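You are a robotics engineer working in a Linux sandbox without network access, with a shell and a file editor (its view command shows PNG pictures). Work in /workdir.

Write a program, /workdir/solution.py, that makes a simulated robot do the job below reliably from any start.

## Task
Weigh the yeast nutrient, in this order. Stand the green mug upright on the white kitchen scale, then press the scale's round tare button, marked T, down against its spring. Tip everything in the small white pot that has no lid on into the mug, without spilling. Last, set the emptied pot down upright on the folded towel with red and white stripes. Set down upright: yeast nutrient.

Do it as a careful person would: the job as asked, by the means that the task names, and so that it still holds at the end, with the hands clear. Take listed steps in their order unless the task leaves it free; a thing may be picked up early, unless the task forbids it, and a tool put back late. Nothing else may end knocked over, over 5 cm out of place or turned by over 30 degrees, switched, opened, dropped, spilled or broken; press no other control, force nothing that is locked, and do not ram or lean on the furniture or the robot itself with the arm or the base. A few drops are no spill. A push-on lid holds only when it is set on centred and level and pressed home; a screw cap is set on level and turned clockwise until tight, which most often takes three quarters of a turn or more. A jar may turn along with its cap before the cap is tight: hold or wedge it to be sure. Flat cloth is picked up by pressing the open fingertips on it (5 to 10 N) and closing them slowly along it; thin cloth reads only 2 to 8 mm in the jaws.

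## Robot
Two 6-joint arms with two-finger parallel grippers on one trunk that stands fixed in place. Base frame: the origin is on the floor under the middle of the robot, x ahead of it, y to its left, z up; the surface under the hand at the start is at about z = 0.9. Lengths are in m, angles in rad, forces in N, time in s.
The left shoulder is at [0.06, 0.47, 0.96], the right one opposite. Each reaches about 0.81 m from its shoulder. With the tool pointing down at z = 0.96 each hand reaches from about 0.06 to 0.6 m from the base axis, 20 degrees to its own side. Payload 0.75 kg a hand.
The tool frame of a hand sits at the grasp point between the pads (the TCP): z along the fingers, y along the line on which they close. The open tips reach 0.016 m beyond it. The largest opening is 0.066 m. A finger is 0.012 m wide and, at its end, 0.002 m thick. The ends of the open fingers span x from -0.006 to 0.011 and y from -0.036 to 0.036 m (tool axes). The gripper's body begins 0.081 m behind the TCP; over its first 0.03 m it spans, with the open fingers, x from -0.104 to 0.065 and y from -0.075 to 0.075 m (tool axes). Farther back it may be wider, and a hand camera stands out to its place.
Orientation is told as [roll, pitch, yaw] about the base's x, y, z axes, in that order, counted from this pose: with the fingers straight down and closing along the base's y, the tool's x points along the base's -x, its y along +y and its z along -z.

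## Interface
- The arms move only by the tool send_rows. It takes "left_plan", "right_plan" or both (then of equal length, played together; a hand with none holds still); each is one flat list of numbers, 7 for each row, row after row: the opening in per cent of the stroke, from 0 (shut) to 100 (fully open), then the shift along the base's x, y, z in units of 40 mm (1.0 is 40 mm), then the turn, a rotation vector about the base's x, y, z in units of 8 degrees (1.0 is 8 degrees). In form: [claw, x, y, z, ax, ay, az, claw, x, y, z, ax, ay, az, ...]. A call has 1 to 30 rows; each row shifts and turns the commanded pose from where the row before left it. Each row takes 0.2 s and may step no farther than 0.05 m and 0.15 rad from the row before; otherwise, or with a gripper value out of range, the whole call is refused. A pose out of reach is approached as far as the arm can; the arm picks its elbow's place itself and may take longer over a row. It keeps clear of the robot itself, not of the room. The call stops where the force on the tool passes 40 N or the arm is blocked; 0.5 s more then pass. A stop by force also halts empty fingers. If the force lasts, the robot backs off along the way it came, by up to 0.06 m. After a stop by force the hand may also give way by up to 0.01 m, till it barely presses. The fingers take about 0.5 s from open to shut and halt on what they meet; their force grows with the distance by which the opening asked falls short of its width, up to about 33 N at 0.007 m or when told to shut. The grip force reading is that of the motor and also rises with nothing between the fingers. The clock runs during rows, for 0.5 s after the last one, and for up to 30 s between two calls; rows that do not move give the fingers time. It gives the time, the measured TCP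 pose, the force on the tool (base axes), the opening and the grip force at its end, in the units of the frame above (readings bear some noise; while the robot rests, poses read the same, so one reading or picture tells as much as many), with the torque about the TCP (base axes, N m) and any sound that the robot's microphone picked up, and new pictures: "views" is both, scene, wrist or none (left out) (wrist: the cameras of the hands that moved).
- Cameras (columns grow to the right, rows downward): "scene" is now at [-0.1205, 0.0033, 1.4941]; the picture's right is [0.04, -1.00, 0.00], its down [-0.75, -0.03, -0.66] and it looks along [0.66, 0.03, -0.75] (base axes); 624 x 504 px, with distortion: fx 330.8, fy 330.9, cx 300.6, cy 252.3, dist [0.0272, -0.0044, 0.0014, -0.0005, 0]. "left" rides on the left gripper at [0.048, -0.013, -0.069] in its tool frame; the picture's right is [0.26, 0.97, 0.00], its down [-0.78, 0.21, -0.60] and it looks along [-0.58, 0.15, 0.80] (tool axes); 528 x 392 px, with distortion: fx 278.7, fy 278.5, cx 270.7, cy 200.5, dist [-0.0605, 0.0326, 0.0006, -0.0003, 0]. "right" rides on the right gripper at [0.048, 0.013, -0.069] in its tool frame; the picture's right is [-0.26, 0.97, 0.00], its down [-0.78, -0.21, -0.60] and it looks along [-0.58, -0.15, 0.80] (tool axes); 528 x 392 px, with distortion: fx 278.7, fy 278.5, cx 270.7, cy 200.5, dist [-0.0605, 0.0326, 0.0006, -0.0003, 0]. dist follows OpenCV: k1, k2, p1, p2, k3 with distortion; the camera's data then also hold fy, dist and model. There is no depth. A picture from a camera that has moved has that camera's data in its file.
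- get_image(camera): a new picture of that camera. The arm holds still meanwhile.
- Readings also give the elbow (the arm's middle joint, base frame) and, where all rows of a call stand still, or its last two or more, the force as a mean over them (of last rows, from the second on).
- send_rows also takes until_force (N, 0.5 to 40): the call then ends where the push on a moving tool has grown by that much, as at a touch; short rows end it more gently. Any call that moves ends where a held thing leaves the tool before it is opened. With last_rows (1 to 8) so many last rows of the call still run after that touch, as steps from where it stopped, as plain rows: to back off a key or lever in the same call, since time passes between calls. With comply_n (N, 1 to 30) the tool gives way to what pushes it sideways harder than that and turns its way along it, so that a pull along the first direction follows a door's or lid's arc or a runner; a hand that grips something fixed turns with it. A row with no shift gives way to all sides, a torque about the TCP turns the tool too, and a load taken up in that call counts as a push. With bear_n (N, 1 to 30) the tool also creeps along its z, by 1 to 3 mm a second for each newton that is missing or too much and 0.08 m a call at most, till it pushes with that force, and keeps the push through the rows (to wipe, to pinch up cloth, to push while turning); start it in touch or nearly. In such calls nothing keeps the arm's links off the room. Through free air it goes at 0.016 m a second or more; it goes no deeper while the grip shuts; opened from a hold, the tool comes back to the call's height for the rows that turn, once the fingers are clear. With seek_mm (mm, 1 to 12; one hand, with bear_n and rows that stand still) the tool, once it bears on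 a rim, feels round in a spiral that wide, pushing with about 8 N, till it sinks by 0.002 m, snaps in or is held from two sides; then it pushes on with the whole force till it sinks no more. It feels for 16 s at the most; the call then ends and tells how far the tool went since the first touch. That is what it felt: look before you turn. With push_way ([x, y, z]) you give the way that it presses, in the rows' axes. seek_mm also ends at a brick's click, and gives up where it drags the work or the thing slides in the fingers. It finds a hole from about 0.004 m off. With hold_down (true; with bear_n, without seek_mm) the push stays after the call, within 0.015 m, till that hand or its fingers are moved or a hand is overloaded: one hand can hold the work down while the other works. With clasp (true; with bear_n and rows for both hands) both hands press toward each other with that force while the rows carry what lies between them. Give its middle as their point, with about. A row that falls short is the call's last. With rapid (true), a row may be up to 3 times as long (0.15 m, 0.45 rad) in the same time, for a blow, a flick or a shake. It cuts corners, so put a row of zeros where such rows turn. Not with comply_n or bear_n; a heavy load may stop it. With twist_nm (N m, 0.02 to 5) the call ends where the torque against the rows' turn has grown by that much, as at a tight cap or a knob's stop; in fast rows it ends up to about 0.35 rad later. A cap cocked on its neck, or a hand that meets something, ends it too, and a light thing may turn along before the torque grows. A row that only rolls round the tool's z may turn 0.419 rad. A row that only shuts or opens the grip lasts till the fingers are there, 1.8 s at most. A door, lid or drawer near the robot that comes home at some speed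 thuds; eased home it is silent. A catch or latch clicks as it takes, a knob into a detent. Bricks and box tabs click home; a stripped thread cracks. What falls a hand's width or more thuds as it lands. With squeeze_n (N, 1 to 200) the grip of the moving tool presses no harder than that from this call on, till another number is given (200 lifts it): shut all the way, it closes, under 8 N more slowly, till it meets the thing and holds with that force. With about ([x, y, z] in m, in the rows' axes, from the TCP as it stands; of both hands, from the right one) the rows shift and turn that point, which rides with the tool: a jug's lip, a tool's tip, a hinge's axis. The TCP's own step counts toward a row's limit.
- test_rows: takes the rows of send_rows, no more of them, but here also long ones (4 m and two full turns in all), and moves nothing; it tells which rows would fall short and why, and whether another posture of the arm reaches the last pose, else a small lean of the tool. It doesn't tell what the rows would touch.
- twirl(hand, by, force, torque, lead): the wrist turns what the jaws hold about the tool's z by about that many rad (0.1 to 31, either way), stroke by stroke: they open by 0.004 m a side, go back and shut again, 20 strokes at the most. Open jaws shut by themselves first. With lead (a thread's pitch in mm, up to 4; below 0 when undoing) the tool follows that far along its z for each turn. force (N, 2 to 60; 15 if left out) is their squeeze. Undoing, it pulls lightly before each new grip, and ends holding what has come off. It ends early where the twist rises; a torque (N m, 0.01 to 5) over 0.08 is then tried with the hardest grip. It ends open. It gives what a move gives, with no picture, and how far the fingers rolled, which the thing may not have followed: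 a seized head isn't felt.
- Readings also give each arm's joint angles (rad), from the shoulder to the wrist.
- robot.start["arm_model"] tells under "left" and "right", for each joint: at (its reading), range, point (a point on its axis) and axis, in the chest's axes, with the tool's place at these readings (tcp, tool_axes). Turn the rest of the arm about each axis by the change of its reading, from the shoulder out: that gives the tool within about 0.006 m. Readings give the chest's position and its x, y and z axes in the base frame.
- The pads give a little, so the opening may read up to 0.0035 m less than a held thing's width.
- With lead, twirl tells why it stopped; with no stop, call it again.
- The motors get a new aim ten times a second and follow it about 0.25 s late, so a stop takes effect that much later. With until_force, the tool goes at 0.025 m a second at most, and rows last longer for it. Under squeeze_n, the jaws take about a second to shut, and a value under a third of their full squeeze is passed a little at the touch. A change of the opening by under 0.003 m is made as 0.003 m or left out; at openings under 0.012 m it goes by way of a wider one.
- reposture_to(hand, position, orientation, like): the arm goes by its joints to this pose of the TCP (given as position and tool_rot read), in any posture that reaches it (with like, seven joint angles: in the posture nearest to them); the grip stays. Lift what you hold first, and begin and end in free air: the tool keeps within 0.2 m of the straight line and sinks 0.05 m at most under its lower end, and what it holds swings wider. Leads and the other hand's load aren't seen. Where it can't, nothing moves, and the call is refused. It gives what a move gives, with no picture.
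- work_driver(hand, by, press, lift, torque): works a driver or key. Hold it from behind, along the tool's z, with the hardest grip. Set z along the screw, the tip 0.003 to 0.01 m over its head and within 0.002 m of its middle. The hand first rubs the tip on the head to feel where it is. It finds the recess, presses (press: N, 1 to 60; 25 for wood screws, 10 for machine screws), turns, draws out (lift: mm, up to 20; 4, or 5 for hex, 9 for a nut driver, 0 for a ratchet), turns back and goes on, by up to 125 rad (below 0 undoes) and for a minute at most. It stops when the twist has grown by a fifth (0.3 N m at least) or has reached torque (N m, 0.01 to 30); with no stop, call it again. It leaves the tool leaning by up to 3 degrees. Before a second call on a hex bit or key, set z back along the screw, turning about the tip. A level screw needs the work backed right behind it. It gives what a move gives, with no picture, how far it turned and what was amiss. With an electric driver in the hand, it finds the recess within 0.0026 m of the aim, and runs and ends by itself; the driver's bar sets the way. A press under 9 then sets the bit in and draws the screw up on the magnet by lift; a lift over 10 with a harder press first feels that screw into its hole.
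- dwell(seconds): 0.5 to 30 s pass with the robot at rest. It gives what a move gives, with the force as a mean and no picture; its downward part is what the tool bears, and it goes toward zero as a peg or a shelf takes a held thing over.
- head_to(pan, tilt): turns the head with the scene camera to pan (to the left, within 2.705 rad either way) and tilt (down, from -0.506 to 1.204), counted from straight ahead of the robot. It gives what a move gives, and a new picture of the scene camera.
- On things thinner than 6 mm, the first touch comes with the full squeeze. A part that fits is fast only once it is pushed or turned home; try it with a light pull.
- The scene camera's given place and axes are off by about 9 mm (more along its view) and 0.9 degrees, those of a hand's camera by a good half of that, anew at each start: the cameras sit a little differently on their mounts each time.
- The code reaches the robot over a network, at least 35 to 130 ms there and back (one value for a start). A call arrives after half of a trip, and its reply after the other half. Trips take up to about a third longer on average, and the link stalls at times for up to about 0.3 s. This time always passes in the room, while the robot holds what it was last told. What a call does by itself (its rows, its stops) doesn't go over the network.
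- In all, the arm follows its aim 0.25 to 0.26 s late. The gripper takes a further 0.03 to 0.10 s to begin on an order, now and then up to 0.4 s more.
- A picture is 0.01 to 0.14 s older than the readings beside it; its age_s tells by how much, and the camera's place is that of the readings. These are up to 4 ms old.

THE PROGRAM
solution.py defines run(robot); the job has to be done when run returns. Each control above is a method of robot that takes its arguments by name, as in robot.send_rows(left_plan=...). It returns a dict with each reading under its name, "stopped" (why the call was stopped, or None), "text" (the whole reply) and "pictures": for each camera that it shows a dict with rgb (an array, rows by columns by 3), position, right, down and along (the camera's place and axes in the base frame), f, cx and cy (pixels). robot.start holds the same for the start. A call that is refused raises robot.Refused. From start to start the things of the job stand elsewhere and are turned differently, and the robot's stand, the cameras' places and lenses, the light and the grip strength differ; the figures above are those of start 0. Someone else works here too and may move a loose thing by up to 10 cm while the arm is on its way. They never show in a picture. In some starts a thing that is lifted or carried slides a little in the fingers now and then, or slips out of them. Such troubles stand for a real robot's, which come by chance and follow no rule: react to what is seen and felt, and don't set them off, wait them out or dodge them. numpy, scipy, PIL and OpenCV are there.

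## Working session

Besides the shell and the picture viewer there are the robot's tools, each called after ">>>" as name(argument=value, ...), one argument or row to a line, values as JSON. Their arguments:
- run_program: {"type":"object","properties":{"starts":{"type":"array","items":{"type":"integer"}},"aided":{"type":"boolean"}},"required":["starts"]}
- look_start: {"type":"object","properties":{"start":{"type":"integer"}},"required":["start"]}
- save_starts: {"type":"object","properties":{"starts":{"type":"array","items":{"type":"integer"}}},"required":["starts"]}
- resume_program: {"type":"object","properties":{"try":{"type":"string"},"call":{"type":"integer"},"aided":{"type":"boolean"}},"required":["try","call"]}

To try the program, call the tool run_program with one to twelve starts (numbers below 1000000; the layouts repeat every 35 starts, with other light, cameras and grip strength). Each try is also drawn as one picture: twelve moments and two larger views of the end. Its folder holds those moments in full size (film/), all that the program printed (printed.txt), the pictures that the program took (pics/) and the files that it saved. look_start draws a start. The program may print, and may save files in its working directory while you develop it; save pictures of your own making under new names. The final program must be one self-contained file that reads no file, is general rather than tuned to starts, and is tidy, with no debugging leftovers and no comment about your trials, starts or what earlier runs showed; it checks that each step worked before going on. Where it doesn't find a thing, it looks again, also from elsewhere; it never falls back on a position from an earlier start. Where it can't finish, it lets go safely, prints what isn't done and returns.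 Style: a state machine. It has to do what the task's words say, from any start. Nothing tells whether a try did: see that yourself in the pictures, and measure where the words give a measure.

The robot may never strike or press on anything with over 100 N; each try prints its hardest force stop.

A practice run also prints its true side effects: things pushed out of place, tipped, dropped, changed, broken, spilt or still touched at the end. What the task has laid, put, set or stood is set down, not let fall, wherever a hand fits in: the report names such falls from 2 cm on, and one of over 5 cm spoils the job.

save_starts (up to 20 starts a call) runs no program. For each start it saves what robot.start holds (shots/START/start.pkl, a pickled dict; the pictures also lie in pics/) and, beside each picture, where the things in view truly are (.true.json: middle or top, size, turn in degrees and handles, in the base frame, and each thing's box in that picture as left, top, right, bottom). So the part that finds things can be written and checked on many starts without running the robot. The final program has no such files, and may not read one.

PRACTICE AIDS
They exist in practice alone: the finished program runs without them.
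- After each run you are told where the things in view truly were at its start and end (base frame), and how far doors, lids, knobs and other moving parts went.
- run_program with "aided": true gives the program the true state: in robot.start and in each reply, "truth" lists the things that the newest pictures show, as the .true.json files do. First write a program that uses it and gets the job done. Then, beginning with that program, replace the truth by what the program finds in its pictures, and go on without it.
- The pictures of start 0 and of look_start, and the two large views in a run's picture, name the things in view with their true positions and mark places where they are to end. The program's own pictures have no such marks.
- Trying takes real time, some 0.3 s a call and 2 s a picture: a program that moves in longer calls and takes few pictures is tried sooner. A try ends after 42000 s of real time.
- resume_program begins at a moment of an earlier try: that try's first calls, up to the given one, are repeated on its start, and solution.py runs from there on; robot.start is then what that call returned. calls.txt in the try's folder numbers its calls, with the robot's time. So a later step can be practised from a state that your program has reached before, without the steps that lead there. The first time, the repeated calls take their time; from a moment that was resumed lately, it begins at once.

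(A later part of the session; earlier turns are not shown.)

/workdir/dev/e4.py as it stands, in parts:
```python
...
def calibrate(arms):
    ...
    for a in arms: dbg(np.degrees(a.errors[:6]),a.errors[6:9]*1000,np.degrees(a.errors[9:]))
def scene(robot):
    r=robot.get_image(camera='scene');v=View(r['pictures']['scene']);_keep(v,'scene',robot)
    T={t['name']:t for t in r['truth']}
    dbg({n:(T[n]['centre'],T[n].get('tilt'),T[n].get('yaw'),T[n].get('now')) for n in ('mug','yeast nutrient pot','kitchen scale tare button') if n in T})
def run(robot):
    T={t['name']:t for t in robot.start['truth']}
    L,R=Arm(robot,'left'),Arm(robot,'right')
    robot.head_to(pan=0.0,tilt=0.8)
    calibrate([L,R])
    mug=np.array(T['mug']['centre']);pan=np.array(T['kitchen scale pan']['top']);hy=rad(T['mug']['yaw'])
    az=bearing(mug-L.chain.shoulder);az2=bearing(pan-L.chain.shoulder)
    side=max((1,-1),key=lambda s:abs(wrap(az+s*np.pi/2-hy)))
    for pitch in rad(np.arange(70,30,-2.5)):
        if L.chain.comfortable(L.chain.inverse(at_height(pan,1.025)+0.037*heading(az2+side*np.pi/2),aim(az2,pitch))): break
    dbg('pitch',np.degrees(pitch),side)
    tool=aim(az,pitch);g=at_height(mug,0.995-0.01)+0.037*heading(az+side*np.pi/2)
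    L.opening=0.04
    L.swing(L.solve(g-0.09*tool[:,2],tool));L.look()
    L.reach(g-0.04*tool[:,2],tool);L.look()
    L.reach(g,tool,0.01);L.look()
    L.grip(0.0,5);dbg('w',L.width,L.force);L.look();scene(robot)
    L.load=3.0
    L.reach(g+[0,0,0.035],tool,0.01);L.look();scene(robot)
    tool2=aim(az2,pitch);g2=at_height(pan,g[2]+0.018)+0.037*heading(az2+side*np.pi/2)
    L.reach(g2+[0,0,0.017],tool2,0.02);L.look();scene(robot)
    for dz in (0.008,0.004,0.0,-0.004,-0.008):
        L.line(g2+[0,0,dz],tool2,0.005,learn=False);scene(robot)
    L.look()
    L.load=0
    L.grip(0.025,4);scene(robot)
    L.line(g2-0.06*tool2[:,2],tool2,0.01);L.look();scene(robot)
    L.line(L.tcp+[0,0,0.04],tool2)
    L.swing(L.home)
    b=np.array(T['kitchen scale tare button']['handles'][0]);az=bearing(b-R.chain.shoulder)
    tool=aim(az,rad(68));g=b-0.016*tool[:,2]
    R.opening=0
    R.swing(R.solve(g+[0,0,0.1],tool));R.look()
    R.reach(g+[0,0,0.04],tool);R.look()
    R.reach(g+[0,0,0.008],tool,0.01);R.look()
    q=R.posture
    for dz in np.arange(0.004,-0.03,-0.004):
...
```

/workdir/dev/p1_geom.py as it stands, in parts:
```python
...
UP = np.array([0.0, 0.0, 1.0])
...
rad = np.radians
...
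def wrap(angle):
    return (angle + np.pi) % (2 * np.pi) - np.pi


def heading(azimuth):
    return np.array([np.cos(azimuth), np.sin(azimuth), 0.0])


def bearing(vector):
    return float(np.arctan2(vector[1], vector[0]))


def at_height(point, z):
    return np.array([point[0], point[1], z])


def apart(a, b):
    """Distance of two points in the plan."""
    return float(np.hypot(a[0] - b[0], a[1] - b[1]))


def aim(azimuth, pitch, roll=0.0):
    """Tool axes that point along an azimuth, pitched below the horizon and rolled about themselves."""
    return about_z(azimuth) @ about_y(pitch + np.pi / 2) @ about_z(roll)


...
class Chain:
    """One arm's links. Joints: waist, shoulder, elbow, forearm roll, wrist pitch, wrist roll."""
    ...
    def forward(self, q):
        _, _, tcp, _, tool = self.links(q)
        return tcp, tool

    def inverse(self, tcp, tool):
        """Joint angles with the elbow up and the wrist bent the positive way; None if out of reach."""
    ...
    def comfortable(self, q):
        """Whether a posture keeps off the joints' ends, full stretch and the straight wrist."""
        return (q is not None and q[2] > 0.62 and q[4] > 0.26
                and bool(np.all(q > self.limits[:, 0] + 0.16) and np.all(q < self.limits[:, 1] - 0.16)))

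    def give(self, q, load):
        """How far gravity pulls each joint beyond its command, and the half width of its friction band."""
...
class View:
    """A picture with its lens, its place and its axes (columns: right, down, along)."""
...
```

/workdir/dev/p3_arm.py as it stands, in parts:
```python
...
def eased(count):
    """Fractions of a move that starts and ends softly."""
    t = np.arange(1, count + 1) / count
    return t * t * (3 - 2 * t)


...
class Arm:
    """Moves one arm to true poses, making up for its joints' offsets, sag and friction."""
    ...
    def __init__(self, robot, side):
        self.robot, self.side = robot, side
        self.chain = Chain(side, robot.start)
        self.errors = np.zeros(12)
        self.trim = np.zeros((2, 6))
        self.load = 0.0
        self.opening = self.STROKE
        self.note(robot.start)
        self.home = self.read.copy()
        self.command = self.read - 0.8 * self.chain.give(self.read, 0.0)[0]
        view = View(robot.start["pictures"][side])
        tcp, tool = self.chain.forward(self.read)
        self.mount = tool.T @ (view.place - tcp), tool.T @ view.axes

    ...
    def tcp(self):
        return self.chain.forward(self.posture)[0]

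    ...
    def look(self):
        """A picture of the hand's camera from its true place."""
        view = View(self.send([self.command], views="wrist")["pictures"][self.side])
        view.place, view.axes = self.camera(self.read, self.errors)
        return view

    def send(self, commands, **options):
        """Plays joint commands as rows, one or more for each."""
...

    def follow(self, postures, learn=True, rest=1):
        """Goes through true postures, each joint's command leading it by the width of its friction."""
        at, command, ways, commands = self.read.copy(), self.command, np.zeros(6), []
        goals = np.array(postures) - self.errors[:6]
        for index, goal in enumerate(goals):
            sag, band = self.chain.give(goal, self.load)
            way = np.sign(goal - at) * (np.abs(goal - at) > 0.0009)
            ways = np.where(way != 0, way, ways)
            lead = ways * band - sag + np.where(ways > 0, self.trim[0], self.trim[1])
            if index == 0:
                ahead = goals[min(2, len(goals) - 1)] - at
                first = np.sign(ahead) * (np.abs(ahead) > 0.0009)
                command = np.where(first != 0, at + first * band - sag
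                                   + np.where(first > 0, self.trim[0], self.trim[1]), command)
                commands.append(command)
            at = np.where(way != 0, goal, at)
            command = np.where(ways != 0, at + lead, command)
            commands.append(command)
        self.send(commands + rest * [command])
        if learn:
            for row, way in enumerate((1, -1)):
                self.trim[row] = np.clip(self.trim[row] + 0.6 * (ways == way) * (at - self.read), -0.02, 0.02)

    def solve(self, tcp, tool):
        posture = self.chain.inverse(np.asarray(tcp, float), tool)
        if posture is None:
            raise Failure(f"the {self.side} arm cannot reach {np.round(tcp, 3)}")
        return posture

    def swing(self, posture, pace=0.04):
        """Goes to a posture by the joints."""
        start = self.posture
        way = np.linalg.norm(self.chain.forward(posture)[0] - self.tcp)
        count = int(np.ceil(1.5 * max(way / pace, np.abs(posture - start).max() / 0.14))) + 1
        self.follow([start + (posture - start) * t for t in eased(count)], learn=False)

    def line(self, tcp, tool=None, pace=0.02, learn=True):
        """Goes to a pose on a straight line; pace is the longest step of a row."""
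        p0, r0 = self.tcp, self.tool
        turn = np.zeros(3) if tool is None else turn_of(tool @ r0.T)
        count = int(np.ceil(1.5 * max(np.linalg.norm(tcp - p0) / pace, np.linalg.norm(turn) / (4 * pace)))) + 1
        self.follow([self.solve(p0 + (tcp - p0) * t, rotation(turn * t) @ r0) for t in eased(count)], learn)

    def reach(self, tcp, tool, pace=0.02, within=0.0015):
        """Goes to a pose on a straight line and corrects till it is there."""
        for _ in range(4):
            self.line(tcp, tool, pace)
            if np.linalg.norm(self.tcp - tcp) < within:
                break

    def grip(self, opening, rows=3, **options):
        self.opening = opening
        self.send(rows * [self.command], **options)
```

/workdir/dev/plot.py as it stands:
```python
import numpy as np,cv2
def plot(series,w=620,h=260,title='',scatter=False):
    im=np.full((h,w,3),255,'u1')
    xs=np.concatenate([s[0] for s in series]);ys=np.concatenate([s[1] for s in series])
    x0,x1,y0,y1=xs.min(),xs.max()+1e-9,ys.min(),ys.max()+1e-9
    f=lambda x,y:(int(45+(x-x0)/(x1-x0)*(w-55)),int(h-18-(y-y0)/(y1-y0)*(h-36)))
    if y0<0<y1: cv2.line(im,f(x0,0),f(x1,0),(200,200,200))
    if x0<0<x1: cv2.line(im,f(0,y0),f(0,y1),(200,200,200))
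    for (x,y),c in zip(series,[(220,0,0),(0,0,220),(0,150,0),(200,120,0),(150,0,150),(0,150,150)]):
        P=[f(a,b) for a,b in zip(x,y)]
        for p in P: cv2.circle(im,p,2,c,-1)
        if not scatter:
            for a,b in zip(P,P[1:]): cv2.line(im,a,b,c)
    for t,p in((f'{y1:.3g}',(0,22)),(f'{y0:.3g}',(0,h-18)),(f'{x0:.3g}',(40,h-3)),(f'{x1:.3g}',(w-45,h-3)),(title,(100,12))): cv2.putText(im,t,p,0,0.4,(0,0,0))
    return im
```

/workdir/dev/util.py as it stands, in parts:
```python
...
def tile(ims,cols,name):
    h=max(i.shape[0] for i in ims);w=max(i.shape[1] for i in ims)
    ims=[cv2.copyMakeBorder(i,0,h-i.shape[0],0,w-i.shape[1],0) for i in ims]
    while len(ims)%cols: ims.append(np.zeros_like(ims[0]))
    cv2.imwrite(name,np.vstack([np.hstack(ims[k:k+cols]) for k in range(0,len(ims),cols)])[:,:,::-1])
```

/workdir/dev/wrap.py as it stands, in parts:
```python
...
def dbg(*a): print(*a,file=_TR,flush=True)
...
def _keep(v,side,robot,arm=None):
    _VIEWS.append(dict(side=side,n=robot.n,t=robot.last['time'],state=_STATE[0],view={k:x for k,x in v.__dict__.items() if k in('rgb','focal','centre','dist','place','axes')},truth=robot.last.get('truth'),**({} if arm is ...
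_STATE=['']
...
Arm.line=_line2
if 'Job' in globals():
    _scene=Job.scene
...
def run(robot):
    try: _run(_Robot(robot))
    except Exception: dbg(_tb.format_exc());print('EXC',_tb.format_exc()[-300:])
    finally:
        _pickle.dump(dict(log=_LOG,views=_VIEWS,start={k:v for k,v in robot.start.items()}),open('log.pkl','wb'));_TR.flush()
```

```bash
cd /workdir/dev; cut -c1-200 ../runs/007_start12/trace.txt | sed "s/'yeast nutrient pot.*None), //; s/kitchen scale tare //"; cat > show.py <<'E'
import sys,pickle,cv2,numpy as np
from util import tile
run=sys.argv[1];D=pickle.load(open(f'../runs/{run}/log.pkl','rb'))['views']
if len(sys.argv)==2: print(' '.join(f"{i}:{d['side'][0]}#{d['n']}{'/'+d['state'] if d['state'] and (i==0 or D[i-1]['state']!=d['state']) else ''}" for i,d in enumerate(D)));sys.exit()
ims=[]
for i in sys.argv[2].split(','):
    d=D[int(i)];im=d['view']['rgb'].copy()
    if d['side']=='scene': im=cv2.resize(im[100:346,140:470],None,fx=1.6,fy=1.6,interpolation=cv2.INTER_CUBIC)
    cv2.putText(im,f"{i} #{d['n']} {d['state']}",(4,16),0,0.5,(255,255,0),1);ims.append(im)
tile(ims,int(sys.argv[3]) if len(sys.argv)>3 else 3,'z.png')
E
python3 show.py 007_start12
```

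```text
calib 0.0002085091050350794 29 [5, 5]
[-0.5059 -0.1031  0.1839  1.5378 -1.1109 -3.1243] [-4.1927  0.4721  4.0639] [-0.1102  0.105   0.0575]
[ 0.9166  0.1814 -0.1318 -2.7794 -0.83   -3.7308] [ 5.7528 -0.1885 -1.004 ] [-0.6239 -0.269  -0.0361]
pitch 50.0 1
  #28 t=82.9 l line [0.5748 0.2069 1.0156] err [ 0.1 -2.1 -0.2] rot 0.2 F [-13.6   7.6  -1.8] w 0.04 q [ 0.47  0.34  1.41  0.06  0.71 -0.07]
  #29 t=84.4 l line [0.5748 0.2069 1.0156] err [ 0.7 -1.5  1.3] rot 0.3 F [14.2 -7.7 -0.5] w 0.04 q [ 0.46  0.34  1.41  0.06  0.71 -0.08]
  #30 t=85.8 l line [0.5748 0.2069 1.0156] err [1.  1.  1.1] rot 0.2 F [17.2 -9.1  1.6] w 0.04 q [ 0.46  0.34  1.42  0.05  0.71 -0.07]
  #31 t=87.3 l line [0.5748 0.2069 1.0156] err [-0.1  0.1  0.2] rot 0.3 F [17.7 -7.6  2.7] w 0.04 q [ 0.46  0.34  1.42  0.06  0.7  -0.07]
  #33 t=90.8 l line [0.5969 0.1938 0.985 ] err [ 0.4 -0.6  5. ] rot 0.9 F [-12.6   6.4   1.5] w 0.0401 q [ 0.47  0.44  1.35  0.06  0.66 -0.06]
  #34 t=92.2 l line [0.5969 0.1938 0.985 ] err [ 1.2 -1.4  4.5] rot 0.6 F [-12.3   6.    1.3] w 0.04 q [ 0.47  0.45  1.34  0.06  0.67 -0.07]
  #35 t=93.7 l line [0.5969 0.1938 0.985 ] err [ 1.6 -1.5  4.3] rot 0.7 F [ 3.9 -1.8  9.9] w 0.04 q [ 0.47  0.45  1.34  0.06  0.67 -0.07]
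  #36 t=95.2 l line [0.5969 0.1938 0.985 ] err [ 1.6 -1.5  4.3] rot 0.7 F [ 7.7 -2.2 11.5] w 0.04 q [ 0.47  0.45  1.34  0.06  0.67 -0.07]
w 0.0 [ 4.3 -3.9 10.3]
{'mug': ([0.54, 0.208, 0.947], 0, -76.0, None), 'button': ([0.444, -0.055, 0.919], None, None, -0.0)}
  #41 t=101.1 l line [0.5969 0.1938 1.02  ] err [-1.3 -0.7  6.5] rot 1.0 F [-0.4  0.1 -8.7] w 0.0 q [ 0.47  0.42  1.26  0.05  0.78 -0.07]
  #42 t=102.6 l line [0.5969 0.1938 1.02  ] err [ 0.7  0.8 -2.6] rot 0.4 F [-14.4   7.5  -3.3] w 0.0 q [ 0.47  0.43  1.26  0.04  0.78 -0.06]
  #43 t=104.0 l line [0.5969 0.1938 1.02  ] err [-0.2  0.4 -0.7] rot 0.5 F [15.4 -8.3  0.3] w 0.0 q [ 0.47  0.43  1.26  0.05  0.78 -0.06]
{'mug': ([0.54, 0.208, 0.947], 0, -76.0, None), 'button': ([0.444, -0.055, 0.919], None, None, -0.0)}
  #46 t=108.9 l line [0.5737 0.0267 1.02  ] err [ 0.2  0.4 -1.3] rot 0.4 F [-22.6  19.8  -7.2] w 0.0 q [ 0.71  0.78  0.66  0.01  1.03 -0.02]
{'mug': ([0.54, 0.208, 0.947], 0, -76.0, None), 'button': ([0.444, -0.055, 0.919], None, None, -0.0)}
  #49 t=111.8 l line [0.5737 0.0267 1.011 ] err [-0.5  0.1  4.4] rot 0.9 F [ 17.7 -16.5   3.3] w 0.0 q [ 0.71  0.77  0.7   0.02  1.   -0.04]
{'mug': ([0.54, 0.208, 0.947], 0, -76.0, None), 'button': ([0.444, -0.055, 0.919], None, None, -0.0)}
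  #51 t=113.8 l line [0.5737 0.0267 1.007 ] err [-0.8  0.5 -3.8] rot 0.7 F [ 4.8 -4.   6.2] w 0.0 q [ 0.71  0.77  0.72  0.02  0.98 -0.03]
{'mug': ([0.54, 0.208, 0.947], 0, -76.0, None), 'button': ([0.444, -0.055, 0.919], None, None, -0.0)}
  #53 t=115.6 l line [0.5737 0.0267 1.003 ] err [-1.1  0.2  2.1] rot 0.1 F [ 24.5 -21.7   5.2] w 0.0 q [ 0.71  0.76  0.74  0.03  0.96 -0.03]
{'mug': ([0.54, 0.208, 0.947], 0, -76.0, None), 'button': ([0.444, -0.055, 0.919], None, None, -0.0)}
  #55 t=117.4 l line [0.5737 0.0267 0.999 ] err [-0.7 -0.4 -6.1] rot 0.9 F [ 4.5 -4.7  6.1] w 0.0 q [ 0.71  0.78  0.75  0.03  0.95 -0.04]
{'mug': ([0.54, 0.208, 0.947], 0, -76.0, None), 'button': ([0.444, -0.055, 0.919], None, None, -0.0)}
  #57 t=119.1 l line [0.5737 0.0267 0.995 ] err [-0.4  0.3  1.7] rot 0.3 F [ 21.8 -18.2   2.5] w 0.0 q [ 0.71  0.76  0.77  0.02  0.93 -0.03]
{'mug': ([0.54, 0.208, 0.947], 0, -76.0, None), 'button': ([0.444, -0.055, 0.919], None, None, -0.0)}
{'mug': ([0.54, 0.208, 0.947], 0, -76.0, None), 'button': ([0.444, -0.055, 0.919], None, None, -0.0)}
  #62 t=125.2 l line [0.5459 0.0534 1.049 ] err [-0.9  1.5 -6.6] rot 1.1 F [ 19.3 -16.9   3.8] w 0.025 q [ 0.7   0.57  0.94  0.03  0.96 -0.05]
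{'mug': ([0.54, 0.208, 0.947], 0, -76.0, None), 'button': ([0.444, -0.055, 0.919], None, None, -0.0)}
  #65 t=128.4 l line [0.5447 0.0551 1.0816] err [-0.4  0.8 -4. ] rot 0.9 F [-6.   4.6 -0.2] w 0.025 q [ 0.7   0.59  0.79  0.02  1.1  -0.03]
  #69 t=141.3 r line [ 0.4399 -0.0594  0.9758] err [-0.4  1.   0.4] rot 0.1 F [2.7 2.4 7. ] w 0.0 q [0.81 0.46 1.24 0.05 1.06 0.07]
  #71 t=144.4 r line [ 0.4399 -0.0594  0.9438] err [1.5 0.4 1.3] rot 0.3 F [1.8 2.9 7.1] w 0.0 q [0.81 0.48 1.31 0.05 0.97 0.06]
  #72 t=145.9 r line [ 0.4399 -0.0594  0.9438] err [ 0.  -0.1 -1.6] rot 0.2 F [13.6 15.3  0.1] w 0.0 q [0.81 0.48 1.32 0.05 0.96 0.06]
  #73 t=147.3 r line [ 0.4399 -0.0594  0.9438] err [1.5 1.5 5.6] rot 0.3 F [-3.7 -4.6 -8. ] w 0.0 q [0.81 0.48 1.3  0.05 0.99 0.06]
  #74 t=148.8 r line [ 0.4399 -0.0594  0.9438] err [0.7 1.3 2.5] rot 0.4 F [15.6 16.3  1.6] w 0.0 q [0.81 0.48 1.31 0.04 0.97 0.07]
0.004 [1.  1.4 4.5] [1.4 1.3 6.1]
{'mug': ([0.54, 0.208, 0.947], 0, -76.0, None), 'button': ([0.444, -0.055, 0.919], None, None, -0.0)}
  #78 t=152.3 send_rows STOP=None ['heard: click']
0.0 [0.8 1.3 1.8] [3.3 3.8 8.7]
{'mug': ([0.54, 0.208, 0.947], 0, -76.0, None), 'button': ([0.444, -0.055, 0.917], None, None, 0.002)}
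-0.004 [2.1 1.2 1.6] [ 3.9  4.8 13.6]
{'mug': ([0.54, 0.208, 0.947], 0, -76.0, None), 'button': ([0.444, -0.055, 0.917], None, None, 0.002)}
-0.008 [1.7 1.2 1.4] [ 4.   6.  16.7]
{'mug': ([0.54, 0.208, 0.947], 0, -76.0, None), 'button': ([0.444, -0.055, 0.917], None, None, 0.002)}
-0.012 [1.9 1.4 1.9] [ 0.1  1.6 20.6]
{'mug': ([0.54, 0.208, 0.947], 0, -76.0, None), 'button': ([0.444, -0.055, 0.917], None, None, 0.002)}
-0.016 [2.2 1.8 0.8] [ 0.4  2.1 23.4]
{'mug': ([0.54, 0.208, 0.947], 0, -76.0, None), 'button': ([0.444, -0.055, 0.917], None, None, 0.002)}
-0.02 [2.8 2.8 1.4] [-0.4  0.8 24.7]
{'mug': ([0.54, 0.208, 0.947], 0, -76.0, None), 'button': ([0.444, -0.055, 0.917], None, None, 0.002)}
-0.024 [3.2 3.2 1.5] [-3.1 -1.6 27.5]
{'mug': ([0.54, 0.208, 0.947], 0, -76.0, None), 'button': ([0.444, -0.055, 0.917], None, None, 0.002)}
  #93 t=163.9 r line [ 0.4399 -0.0594  0.9758] err [ 1.2  0.7 -4.3] rot 0.1 F [-0.5 -0.9 -8.4] w 0.0 q [0.81 0.47 1.25 0.05 1.06 0.06]
{'mug': ([0.54, 0.208, 0.947], 0, -76.0, None), 'button': ([0.444, -0.055, 0.919], None, None, -0.0)}
0:l#3 1:l#5 2:l#8 3:l#10 4:l#12 5:r#15 6:r#17 7:r#20 8:r#22 9:r#24 10:l#27 11:l#32 12:l#37 13:l#39 14:s#40 15:l#44 16:s#45 17:l#47 18:s#48 19:s#50 20:s#52 21:s#54 22:s#56 23:s#58 24:l#59 25:s#61 26:l#63 27:s#64 28:r#68 29:r#70 30:r#75 31:s#77 32:s#79 33:s#81 34:s#83 35:s#85 36:s#87 37:s#89 38:s#91 39:r#92 40:r#94 41:s#95
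```

```bash
cd /workdir/dev; python3 - <<'E'
s=open('wrap.py').read()
s=s.replace("if 'Job' in globals():","""_MOVES=[]
_follow=Arm.follow
def _follow2(self,postures,*a,**k):
    m=dict(side=self.side,q0=self.read.copy(),c0=self.command.copy(),goals=np.array(postures)-self.errors[:6],load=self.load,trim=self.trim.copy(),state=_STATE[0])
    try: _follow(self,postures,*a,**k)
    finally: m.update(q1=self.read.copy(),c1=self.command.copy(),n=self.robot.n);_MOVES.append(m)
Arm.follow=_follow2
if 'Job' in globals():""",1).replace("dict(log=_LOG,","dict(moves=_MOVES,log=_LOG,")
open('wrap.py','w').write(s)
E
cat > e5.py <<'E'
def run(robot):
    rng=np.random.default_rng(int(abs(robot.start['left_position'][0]*1e4+robot.start['head pan, tilt'][0]*1e3)))
    for side in('left','right'):
        A=Arm(robot,side);s=A.chain.sign
        for p,o in (([0.33,-0.17,1.08],(0.3,0.6)),([0.53,-0.03,1.08],(0.75,0.85)),([0.38,-0.05,1.08],(0.9,1.2)),([0.45,-0.03,1.12],(0.4,0.1))):
            p=np.array(p)*[1,s,1];tool=aim(o[0]*s,o[1])
            A.swing(A.solve(p,tool))
            for k in range(14):
                g=p+rng.uniform(-1,1,3)*[0.015,0.015,0.025]
                A.line(g,tool,rng.choice([0.006,0.012,0.02]),learn=False)
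                if k%2: A.line(g+rng.uniform(-1,1,3)*0.004,tool,learn=False)
        A.swing(A.home)
E
cat p1_geom.py p2_calib.py p3_arm.py e5.py wrap.py > ../solution.py
```

```text
(no output)
```

>>> run_program(
  starts=[2,7],
  aided=true,
)

```text
start 2: the program ran to its end; ended at 343 s after 178 calls; force stops 0; side effects: none; picture: runs/008_start2/film.png
truly, at the start (base frame, m): mug middle [0.552, 0.223, 0.947], turned -44.0 degrees; kitchen scale pan top [0.498, 0.05, 0.918], turned -90.0 degrees; kitchen scale tare button middle [0.394, -0.005, 0.919], slid to -0.0 (shut 0.0, open 0.002); yeast nutrient pot middle [0.324, -0.021, 0.93], turned 33.0 degrees; folded tea towel middle [0.524, -0.204, 0.908], turned -175.0 degrees; tea towel middle [0.5, 0.482, 0.903], its own corners [[0.325, 0.584, 0.901], [0.328, 0.579, 0.903], [0.334, 0.581, 0.904], [0.339, 0.581, 0.906]], 26% lying open; induction plate heat dial middle [0.669, -0.5, 0.937], turned to 210.0 degrees (shut 210.0, open 0.0)
truly, at the end (base frame, m): mug middle [0.552, 0.223, 0.947], turned -44.0 degrees; kitchen scale pan top [0.498, 0.05, 0.918], turned -90.0 degrees; kitchen scale tare button middle [0.394, -0.005, 0.919], slid to -0.0 (shut 0.0, open 0.002); yeast nutrient pot middle [0.324, -0.021, 0.93], turned 33.0 degrees; folded tea towel middle [0.524, -0.204, 0.908], turned -175.0 degrees; tea towel middle [0.5, 0.482, 0.903], its own corners [[0.325, 0.584, 0.901], [0.328, 0.579, 0.903], [0.334, 0.581, 0.904], [0.339, 0.581, 0.906]], 26% lying open; induction plate heat dial middle [0.669, -0.5, 0.937], turned to 210.0 degrees (shut 210.0, open 0.0)
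truly, parts that move: kitchen scale tare button slides from 0 (shut) to 2 (open) mm: -0 at the start, -0 to -0 on the way, -0 at the end; induction plate heat dial turns from 210 (shut) to 0 (open) degrees: 210 at the start, 210 to 210 on the way, 210 at the end; kettle switch turns from 0 (shut) to 14 (open) degrees: 0 at the start, 0 to 0 on the way, 0 at the end; kettle lid turns from 0 (shut) to 82 (open) degrees: -0 at the start, -0 to -0 on the way, -0 at the end; narrow top drawer slides from 0 (shut) to 420 (open) mm: 0 at the start, 0 to 0 on the way, 0 at the end

start 7: the program ran to its end; ended at 367 s after 178 calls; force stops 0; side effects: none; picture: runs/008_start7/film.png
truly, at the start (base frame, m): mug middle [0.41, 0.278, 0.947], turned 86.0 degrees; kitchen scale pan top [0.448, 0.1, 0.918], turned -90.0 degrees; kitchen scale tare button middle [0.344, 0.045, 0.919], slid to -0.0 (shut 0.0, open 0.002); yeast nutrient pot middle [0.314, -0.172, 0.93], turned -156.0 degrees; folded tea towel middle [0.485, -0.217, 0.908], turned 72.0 degrees; tea towel middle [0.45, 0.532, 0.903], its own corners [[0.275, 0.634, 0.901], [0.278, 0.629, 0.903], [0.284, 0.631, 0.904], [0.289, 0.631, 0.906]], 26% lying open; induction plate heat dial middle [0.619, -0.45, 0.937], turned to 210.0 degrees (shut 210.0, open 0.0); measuring jug middle [0.7, 0.415, 0.972], turned -90.0 degrees
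truly, at the end (base frame, m): mug middle [0.41, 0.278, 0.947], turned 86.0 degrees; kitchen scale pan top [0.448, 0.1, 0.918], turned -90.0 degrees; kitchen scale tare button middle [0.344, 0.045, 0.919], slid to -0.0 (shut 0.0, open 0.002); yeast nutrient pot middle [0.314, -0.172, 0.93], turned -156.0 degrees; folded tea towel middle [0.485, -0.217, 0.908], turned 72.0 degrees; tea towel middle [0.45, 0.532, 0.903], its own corners [[0.275, 0.634, 0.901], [0.278, 0.629, 0.903], [0.284, 0.631, 0.904], [0.289, 0.631, 0.906]], 26% lying open; induction plate heat dial middle [0.619, -0.45, 0.937], turned to 210.0 degrees (shut 210.0, open 0.0); measuring jug middle [0.7, 0.415, 0.972], turned -90.0 degrees
truly, parts that move: kitchen scale tare button slides from 0 (shut) to 2 (open) mm: -0 at the start, -0 to -0 on the way, -0 at the end; induction plate heat dial turns from 210 (shut) to 0 (open) degrees: 210 at the start, 210 to 210 on the way, 210 at the end; kettle switch turns from 0 (shut) to 14 (open) degrees: 0 at the start, 0 to 0 on the way, 0 at the end; narrow top drawer slides from 0 (shut) to 420 (open) mm: 0 at the start, 0 to 0 on the way, 0 at the end; kettle lid turns from 0 (shut) to 82 (open) degrees: -0 at the start, -0 to -0 on the way, -0 at the end
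```

```bash
cd /workdir/dev; cat > a8.py <<'E'
import pickle,sys
from plot import plot
from util import tile
exec(open('p1_geom.py').read())
np.set_printoptions(precision=2,suppress=True,linewidth=170)
S=[[] for j in range(6)];S2=[[] for j in range(6)]
for run in sys.argv[1:]:
    D=pickle.load(open(f'../runs/{run}/log.pkl','rb'))
    for side in('left','right'):
        ch=Chain(side,D['start']);M=[m for m in D['moves'] if m['side']==side and np.abs(m['goals'][-1]-m['q0']).max()<0.3]
        d=np.degrees([m['goals'][-1]-m['q0'] for m in M]);e=np.degrees([m['q1']-m['goals'][-1] for m in M])
        E=np.array([ch.forward(m['q1'])[0]-ch.forward(m['goals'][-1])[0] for m in M])*1000
        print(run,side,E.mean(0),E.std(0),np.abs(E).max(0))
        for j in range(6): S[j].append((np.clip(d[:,j],-3,3),e[:,j]))
tile([plot(S[j],scatter=True,title=f'joint {j} err vs move') for j in (0,1,2,4)],2,'z.png')
E
python3 a8.py 008_start2 008_start7
```

```text
008_start2 left [ 0.06 -0.84 -0.84] [0.68 0.73 1.35] [1.8  2.71 6.13]
008_start2 right [1.2  1.06 0.23] [0.72 0.75 1.17] [3.56 2.44 4.15]
008_start7 left [ 0.05 -0.33  0.58] [0.75 0.95 1.96] [2.35 2.41 7.1 ]
008_start7 right [0.76 1.54 0.26] [0.68 0.97 1.26] [2.31 3.78 3.52]
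```

View /workdir/dev/z.png

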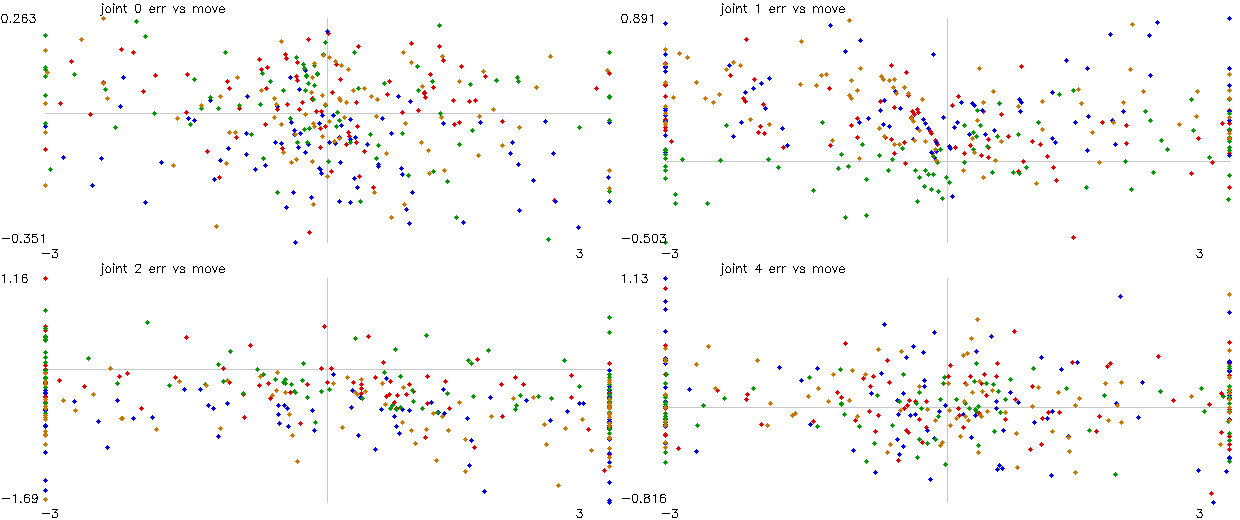

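```bash
cd /workdir/dev; python3 - <<'E'
s=open('p3_arm.py').read()
a=s.index("    def follow(");b=s.index("    def solve(")
s=s[:a]+'''    def follow(self, postures, free=True):
        """Goes through true postures, each joint's command leading it by the width of its friction.

        After a move through free air, what is left of the error corrects the reckoned command.
        """
        goals = np.array(postures) - self.errors[:6]
        at, ways = self.read.copy(), np.zeros(6)
        sag, band = self.chain.give(at, self.load)
        ahead = goals[min(2, len(goals) - 1)] - at
        commands = [np.where(np.abs(ahead) > 0.0009, at + np.sign(ahead) * band - sag, self.command)]
        for goal in goals:
            sag, band = self.chain.give(goal, self.load)
            moving = np.abs(goal - at) > 0.0009
            ways = np.where(moving, np.sign(goal - at), ways)
            at = np.where(moving, goal, at)
            commands.append(np.where(ways != 0, at + ways * band - sag, commands[-1]))
        self.send(commands + commands[-1:])
        if free:
            self.command = self.command + 0.4 * np.clip(self.read - at, -0.05, 0.05)

'''+s[b:]
s=s.replace("        self.trim = np.zeros((2, 6))\n","").replace("eased(count)], learn=False)","eased(count)])").replace("learn=True","free=True").replace("eased(count)], learn)","eased(count)], free)")
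s=s.replace("within=0.0015","within=0.002").replace("for _ in range(4):\n            self.line(tcp, tool, pace)\n            if np.linalg.norm(self.tcp - tcp) < within:","for _ in range(4):\n            self.line(tcp, tool, pace)\n            if np.linalg.norm((self.tcp - tcp) * [1, 1, 0.6]) < within:")
open('p3_arm.py','w').write(s)
s=open('wrap.py').read().replace("trim=self.trim.copy(),","");open('wrap.py','w').write(s)
s=open('e4.py').read()
s=s[:s.index("def scene(")]+'''def scene(robot):
    r=robot.get_image(camera='scene');v=View(r['pictures']['scene']);_keep(v,'scene',robot)
    T={t['name']:t for t in r['truth']}
    dbg('   ',[(n[:3],T[n]['centre'],T[n].get('tilt'),T[n].get('yaw')) for n in ('mug','yeast nutrient pot') if n in T],[n for n in T if 'nutr' in n])
    return T
def hand_points(width):
    P=[]
    for z in np.linspace(0.016,-0.081,11):
        b=0.016-z
        for x in (-0.006-0.17*b,0.011+0.1*b):
            for y in (width/2,width/2+0.003+0.4*b): P+=[[x,y,z],[x,-y,z]]
    P+=[[x,y,z] for x in np.linspace(-0.104,0.065,12) for y in np.linspace(-0.075,0.075,11) for z in(-0.081,-0.111)]
    return np.array(P)
def pour_poses(mug,rim,az,a,hg,n=30,b0=rad(3),top=rad(170)):
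    u=np.array([-np.cos(a),0,-np.sin(a)]);e1=np.array([0,1.,0]);e2=np.cross(u,e1)
    ring=np.array([np.cos(t)*e1+np.sin(t)*e2 for t in np.linspace(0,2*np.pi,16,endpoint=False)])
    P=np.vstack([hand_points(0.048)]+[u*(h-hg)+ring*r for h,r in((0,.024),(.015,.024),(.03,.024),(.045,.024),(.06,.021))])
    out=[]
    for roll in np.linspace(0,top,n+1):
        tool=aim(az,a+(b0-a)*min(1,roll/rad(140)),-roll)
        w=tool@u;way=heading(bearing(w)) if roll>0.01 else heading(az+np.pi/2)
        tilt=np.arccos(np.clip(w[2],-1,1))
        lip=w*(0.06-hg)+0.018*(way*np.cos(tilt)-UP*np.sin(tilt))
        p=at_height(mug,0)-0.012*way-at_height(lip,0)
        Q=p+P@tool.T;d=np.hypot(*(Q-mug)[:,:2].T)
        p[2]=max((rim+0.01-Q[:,2]-np.maximum(0,d-0.047)*3).max(),0.935-Q[:,2].min())
        out.append((p,tool,tilt,p[2]+lip[2]-rim))
    return out
def run(robot):
    L,R=Arm(robot,'left'),Arm(robot,'right')
    robot.head_to(pan=0.0,tilt=0.8)
    calibrate([L,R])
    for k in range(3):
        T=scene(robot)
        mug=np.array(T['mug']['centre']);pan=np.array(T['kitchen scale pan']['top']);hy=rad(T['mug']['yaw'])
        az=bearing(mug-L.chain.shoulder);az2=bearing(pan-L.chain.shoulder)
        side=max((1,-1),key=lambda s:abs(wrap(az+s*np.pi/2-hy)))
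        for pitch in rad(np.arange(70,30,-2.5)):
            if L.chain.comfortable(L.chain.inverse(at_height(pan,1.025)+0.037*heading(az2+side*np.pi/2),aim(az2,pitch))): break
        dbg('pitch',np.degrees(pitch),side)
        tool=aim(az,pitch);g=at_height(mug,0.995-0.01)+0.037*heading(az+side*np.pi/2)
        L.opening=0.04
        L.swing(L.solve(g-0.09*tool[:,2],tool));L.look()
        L.reach(g-0.045*tool[:,2],tool);L.look()
        if apart(scene(robot)['mug']['centre'],mug)<0.002: break
    L.reach(g,tool,0.01);L.look()
    L.grip(0.0,5);dbg('w',L.width,L.force);L.look();scene(robot)
    L.load=3.0
    L.reach(g+[0,0,0.035],tool,0.01);L.look();scene(robot)
    tool2=aim(az2,pitch);g2=at_height(pan,g[2]+0.018)+0.037*heading(az2+side*np.pi/2)
    L.reach(g2+[0,0,0.017],tool2,0.02);L.look();scene(robot)
    for dz in (0.006,0.0,-0.004,-0.008):
        L.line(g2+[0,0,dz],tool2,0.005,free=False);scene(robot)
    L.look()
    L.load=0
    L.grip(0.025,4);scene(robot)
    L.line(g2-0.06*tool2[:,2],tool2,0.01);L.look();scene(robot)
    L.line(L.tcp+[0,0,0.04],tool2)
    L.swing(L.home)
    b=np.array(T['kitchen scale tare button']['handles'][0]);az=bearing(b-R.chain.shoulder)
    tool=aim(az,rad(68));g=b-0.016*tool[:,2]
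    R.opening=0
    R.swing(R.solve(g+[0,0,0.1],tool));R.look()
    R.reach(g+[0,0,0.04],tool);R.look()
    R.reach(g+[0,0,0.008],tool,0.01);R.look()
    R.line(g-[0,0,0.008],tool,0.005,free=False)
    R.line(g+[0,0,0.04],tool,free=False);R.look()
    R.line(g+[0,0,0.1],tool);T=scene(robot)
    a=rad(32);hg=0.032;R.opening=0.066
    for k in range(3):
        pot=np.array(T['yeast nutrient pot']['centre']);az=bearing(pot-R.chain.shoulder)-rad(20)
        tool=aim(az,a);g=at_height(pot,0.9+hg)
        R.swing(R.solve(at_height(pot,1.06),aim(az,rad(85))));R.look()
        R.swing(R.solve(g-0.07*tool[:,2]+[0,0,0.04],tool));R.look()
        R.reach(g-0.06*tool[:,2],tool);R.look()
        T=scene(robot)
        if 'yeast nutrient pot' not in T or apart(T['yeast nutrient pot']['centre'],pot)<0.002: break
    R.reach(g,tool,0.01);R.look()
    R.grip(0.0,7,squeeze_n=15);dbg('w',R.width);R.look()
    R.line(g+[0,0,0.03],tool,0.01);R.look();scene(robot)
    mug=np.array(T['mug']['centre'])
    PP=pour_poses(mug,1.013,bearing(mug-R.chain.shoulder)-rad(20),a,hg)
    R.line(at_height(g,PP[0][0][2]),tool)
    az=bearing(mug-L.chain.shoulder)
    L.opening=0.066
    L.swing(L.solve(at_height(mug,1.09)-0.15*heading(az),aim(az,rad(60))))
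    R.reach(*PP[0][:2]);R.look();L.look()
    for k in range(1,31,3):
        R.follow([R.solve(*x[:2]) for x in PP[k:k+3]])
        dbg('tilt',np.degrees(PP[k+2][2]).round(),PP[k+2][3].round(3),((R.tcp-PP[k+2][0])*1000).round(1),R.read);L.look();R.look();scene(robot)
    R.follow([R.solve(*x[:2]) for x in PP[::-1]]);L.look();scene(robot)
    L.swing(L.home)
    tw=np.array(T['folded tea towel']['centre']);tool=aim(bearing(tw-R.chain.shoulder)-rad(20),a)
    g=at_height(tw,0.917+hg)
    R.line(at_height(g,R.tcp[2]),tool);R.look()
    R.reach(g+[0,0,0.015],tool);R.look()
    for dz in (0.004,0,-0.004,-0.008):
        R.line(g+[0,0,dz],tool,0.005,free=False);scene(robot)
    R.grip(0.066,4);R.line(R.tcp-0.07*tool[:,2],tool,0.01);R.look();scene(robot)
    R.line(R.tcp+[0,0,0.08],tool);R.swing(R.home);scene(robot)
'''
open('e6.py','w').write(s)
E
cat p1_geom.py p2_calib.py p3_arm.py e6.py wrap.py > ../solution.py
```

```text
(no output)
```

>>> run_program(
  starts=[12],
  aided=true,
)

```text
start 12: the program ran to its end; ended at 260 s after 154 calls; force stops 0; side effects: none; picture: runs/009_start12/film.png
truly, at the start (base frame, m): mug middle [0.578, 0.162, 0.947], turned -79.0 degrees; kitchen scale pan top [0.548, 0.0, 0.918], turned -90.0 degrees; kitchen scale tare button middle [0.444, -0.055, 0.919], slid to -0.0 (shut 0.0, open 0.002); yeast nutrient pot middle [0.359, -0.189, 0.93], turned -137.0 degrees; folded tea towel middle [0.576, -0.266, 0.908], turned -26.0 degrees; tea towel middle [0.55, 0.432, 0.903], its own corners [[0.375, 0.534, 0.901], [0.378, 0.529, 0.903], [0.384, 0.531, 0.904], [0.389, 0.531, 0.906]], 26% lying open
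truly, at the end (base frame, m): mug middle [0.556, -0.015, 0.965], turned -69.0 degrees; kitchen scale pan top [0.548, 0.0, 0.918], turned -90.0 degrees; kitchen scale tare button middle [0.444, -0.055, 0.919], slid to -0.0 (shut 0.0, open 0.002); yeast nutrient pot middle [0.574, -0.265, 0.947], turned -162.0 degrees; folded tea towel middle [0.576, -0.266, 0.908], turned -26.0 degrees; tea towel middle [0.55, 0.432, 0.903], its own corners [[0.375, 0.534, 0.901], [0.378, 0.529, 0.903], [0.384, 0.531, 0.904], [0.389, 0.531, 0.906]], 26% lying open
truly, parts that move: kitchen scale tare button slides from 0 (shut) to 2 (open) mm: -0 at the start, -0 to 2 on the way, -0 at the end; narrow top drawer slides from 0 (shut) to 420 (open) mm: 0 at the start, 0 to 0 on the way, 0 at the end; induction plate heat dial turns from 210 (shut) to 0 (open) degrees: 210 at the start, 210 to 210 on the way, 210 at the end; kettle switch turns from 0 (shut) to 14 (open) degrees: 0 at the start, 0 to 0 on the way, 0 at the end; kettle lid turns from 0 (shut) to 82 (open) degrees: -0 at the start, -0 to -0 on the way, -0 at the end; narrow middle drawer slides from 0 (shut) to 420 (open) mm: 0 at the start, 0 to 0 on the way, 0 at the end
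```

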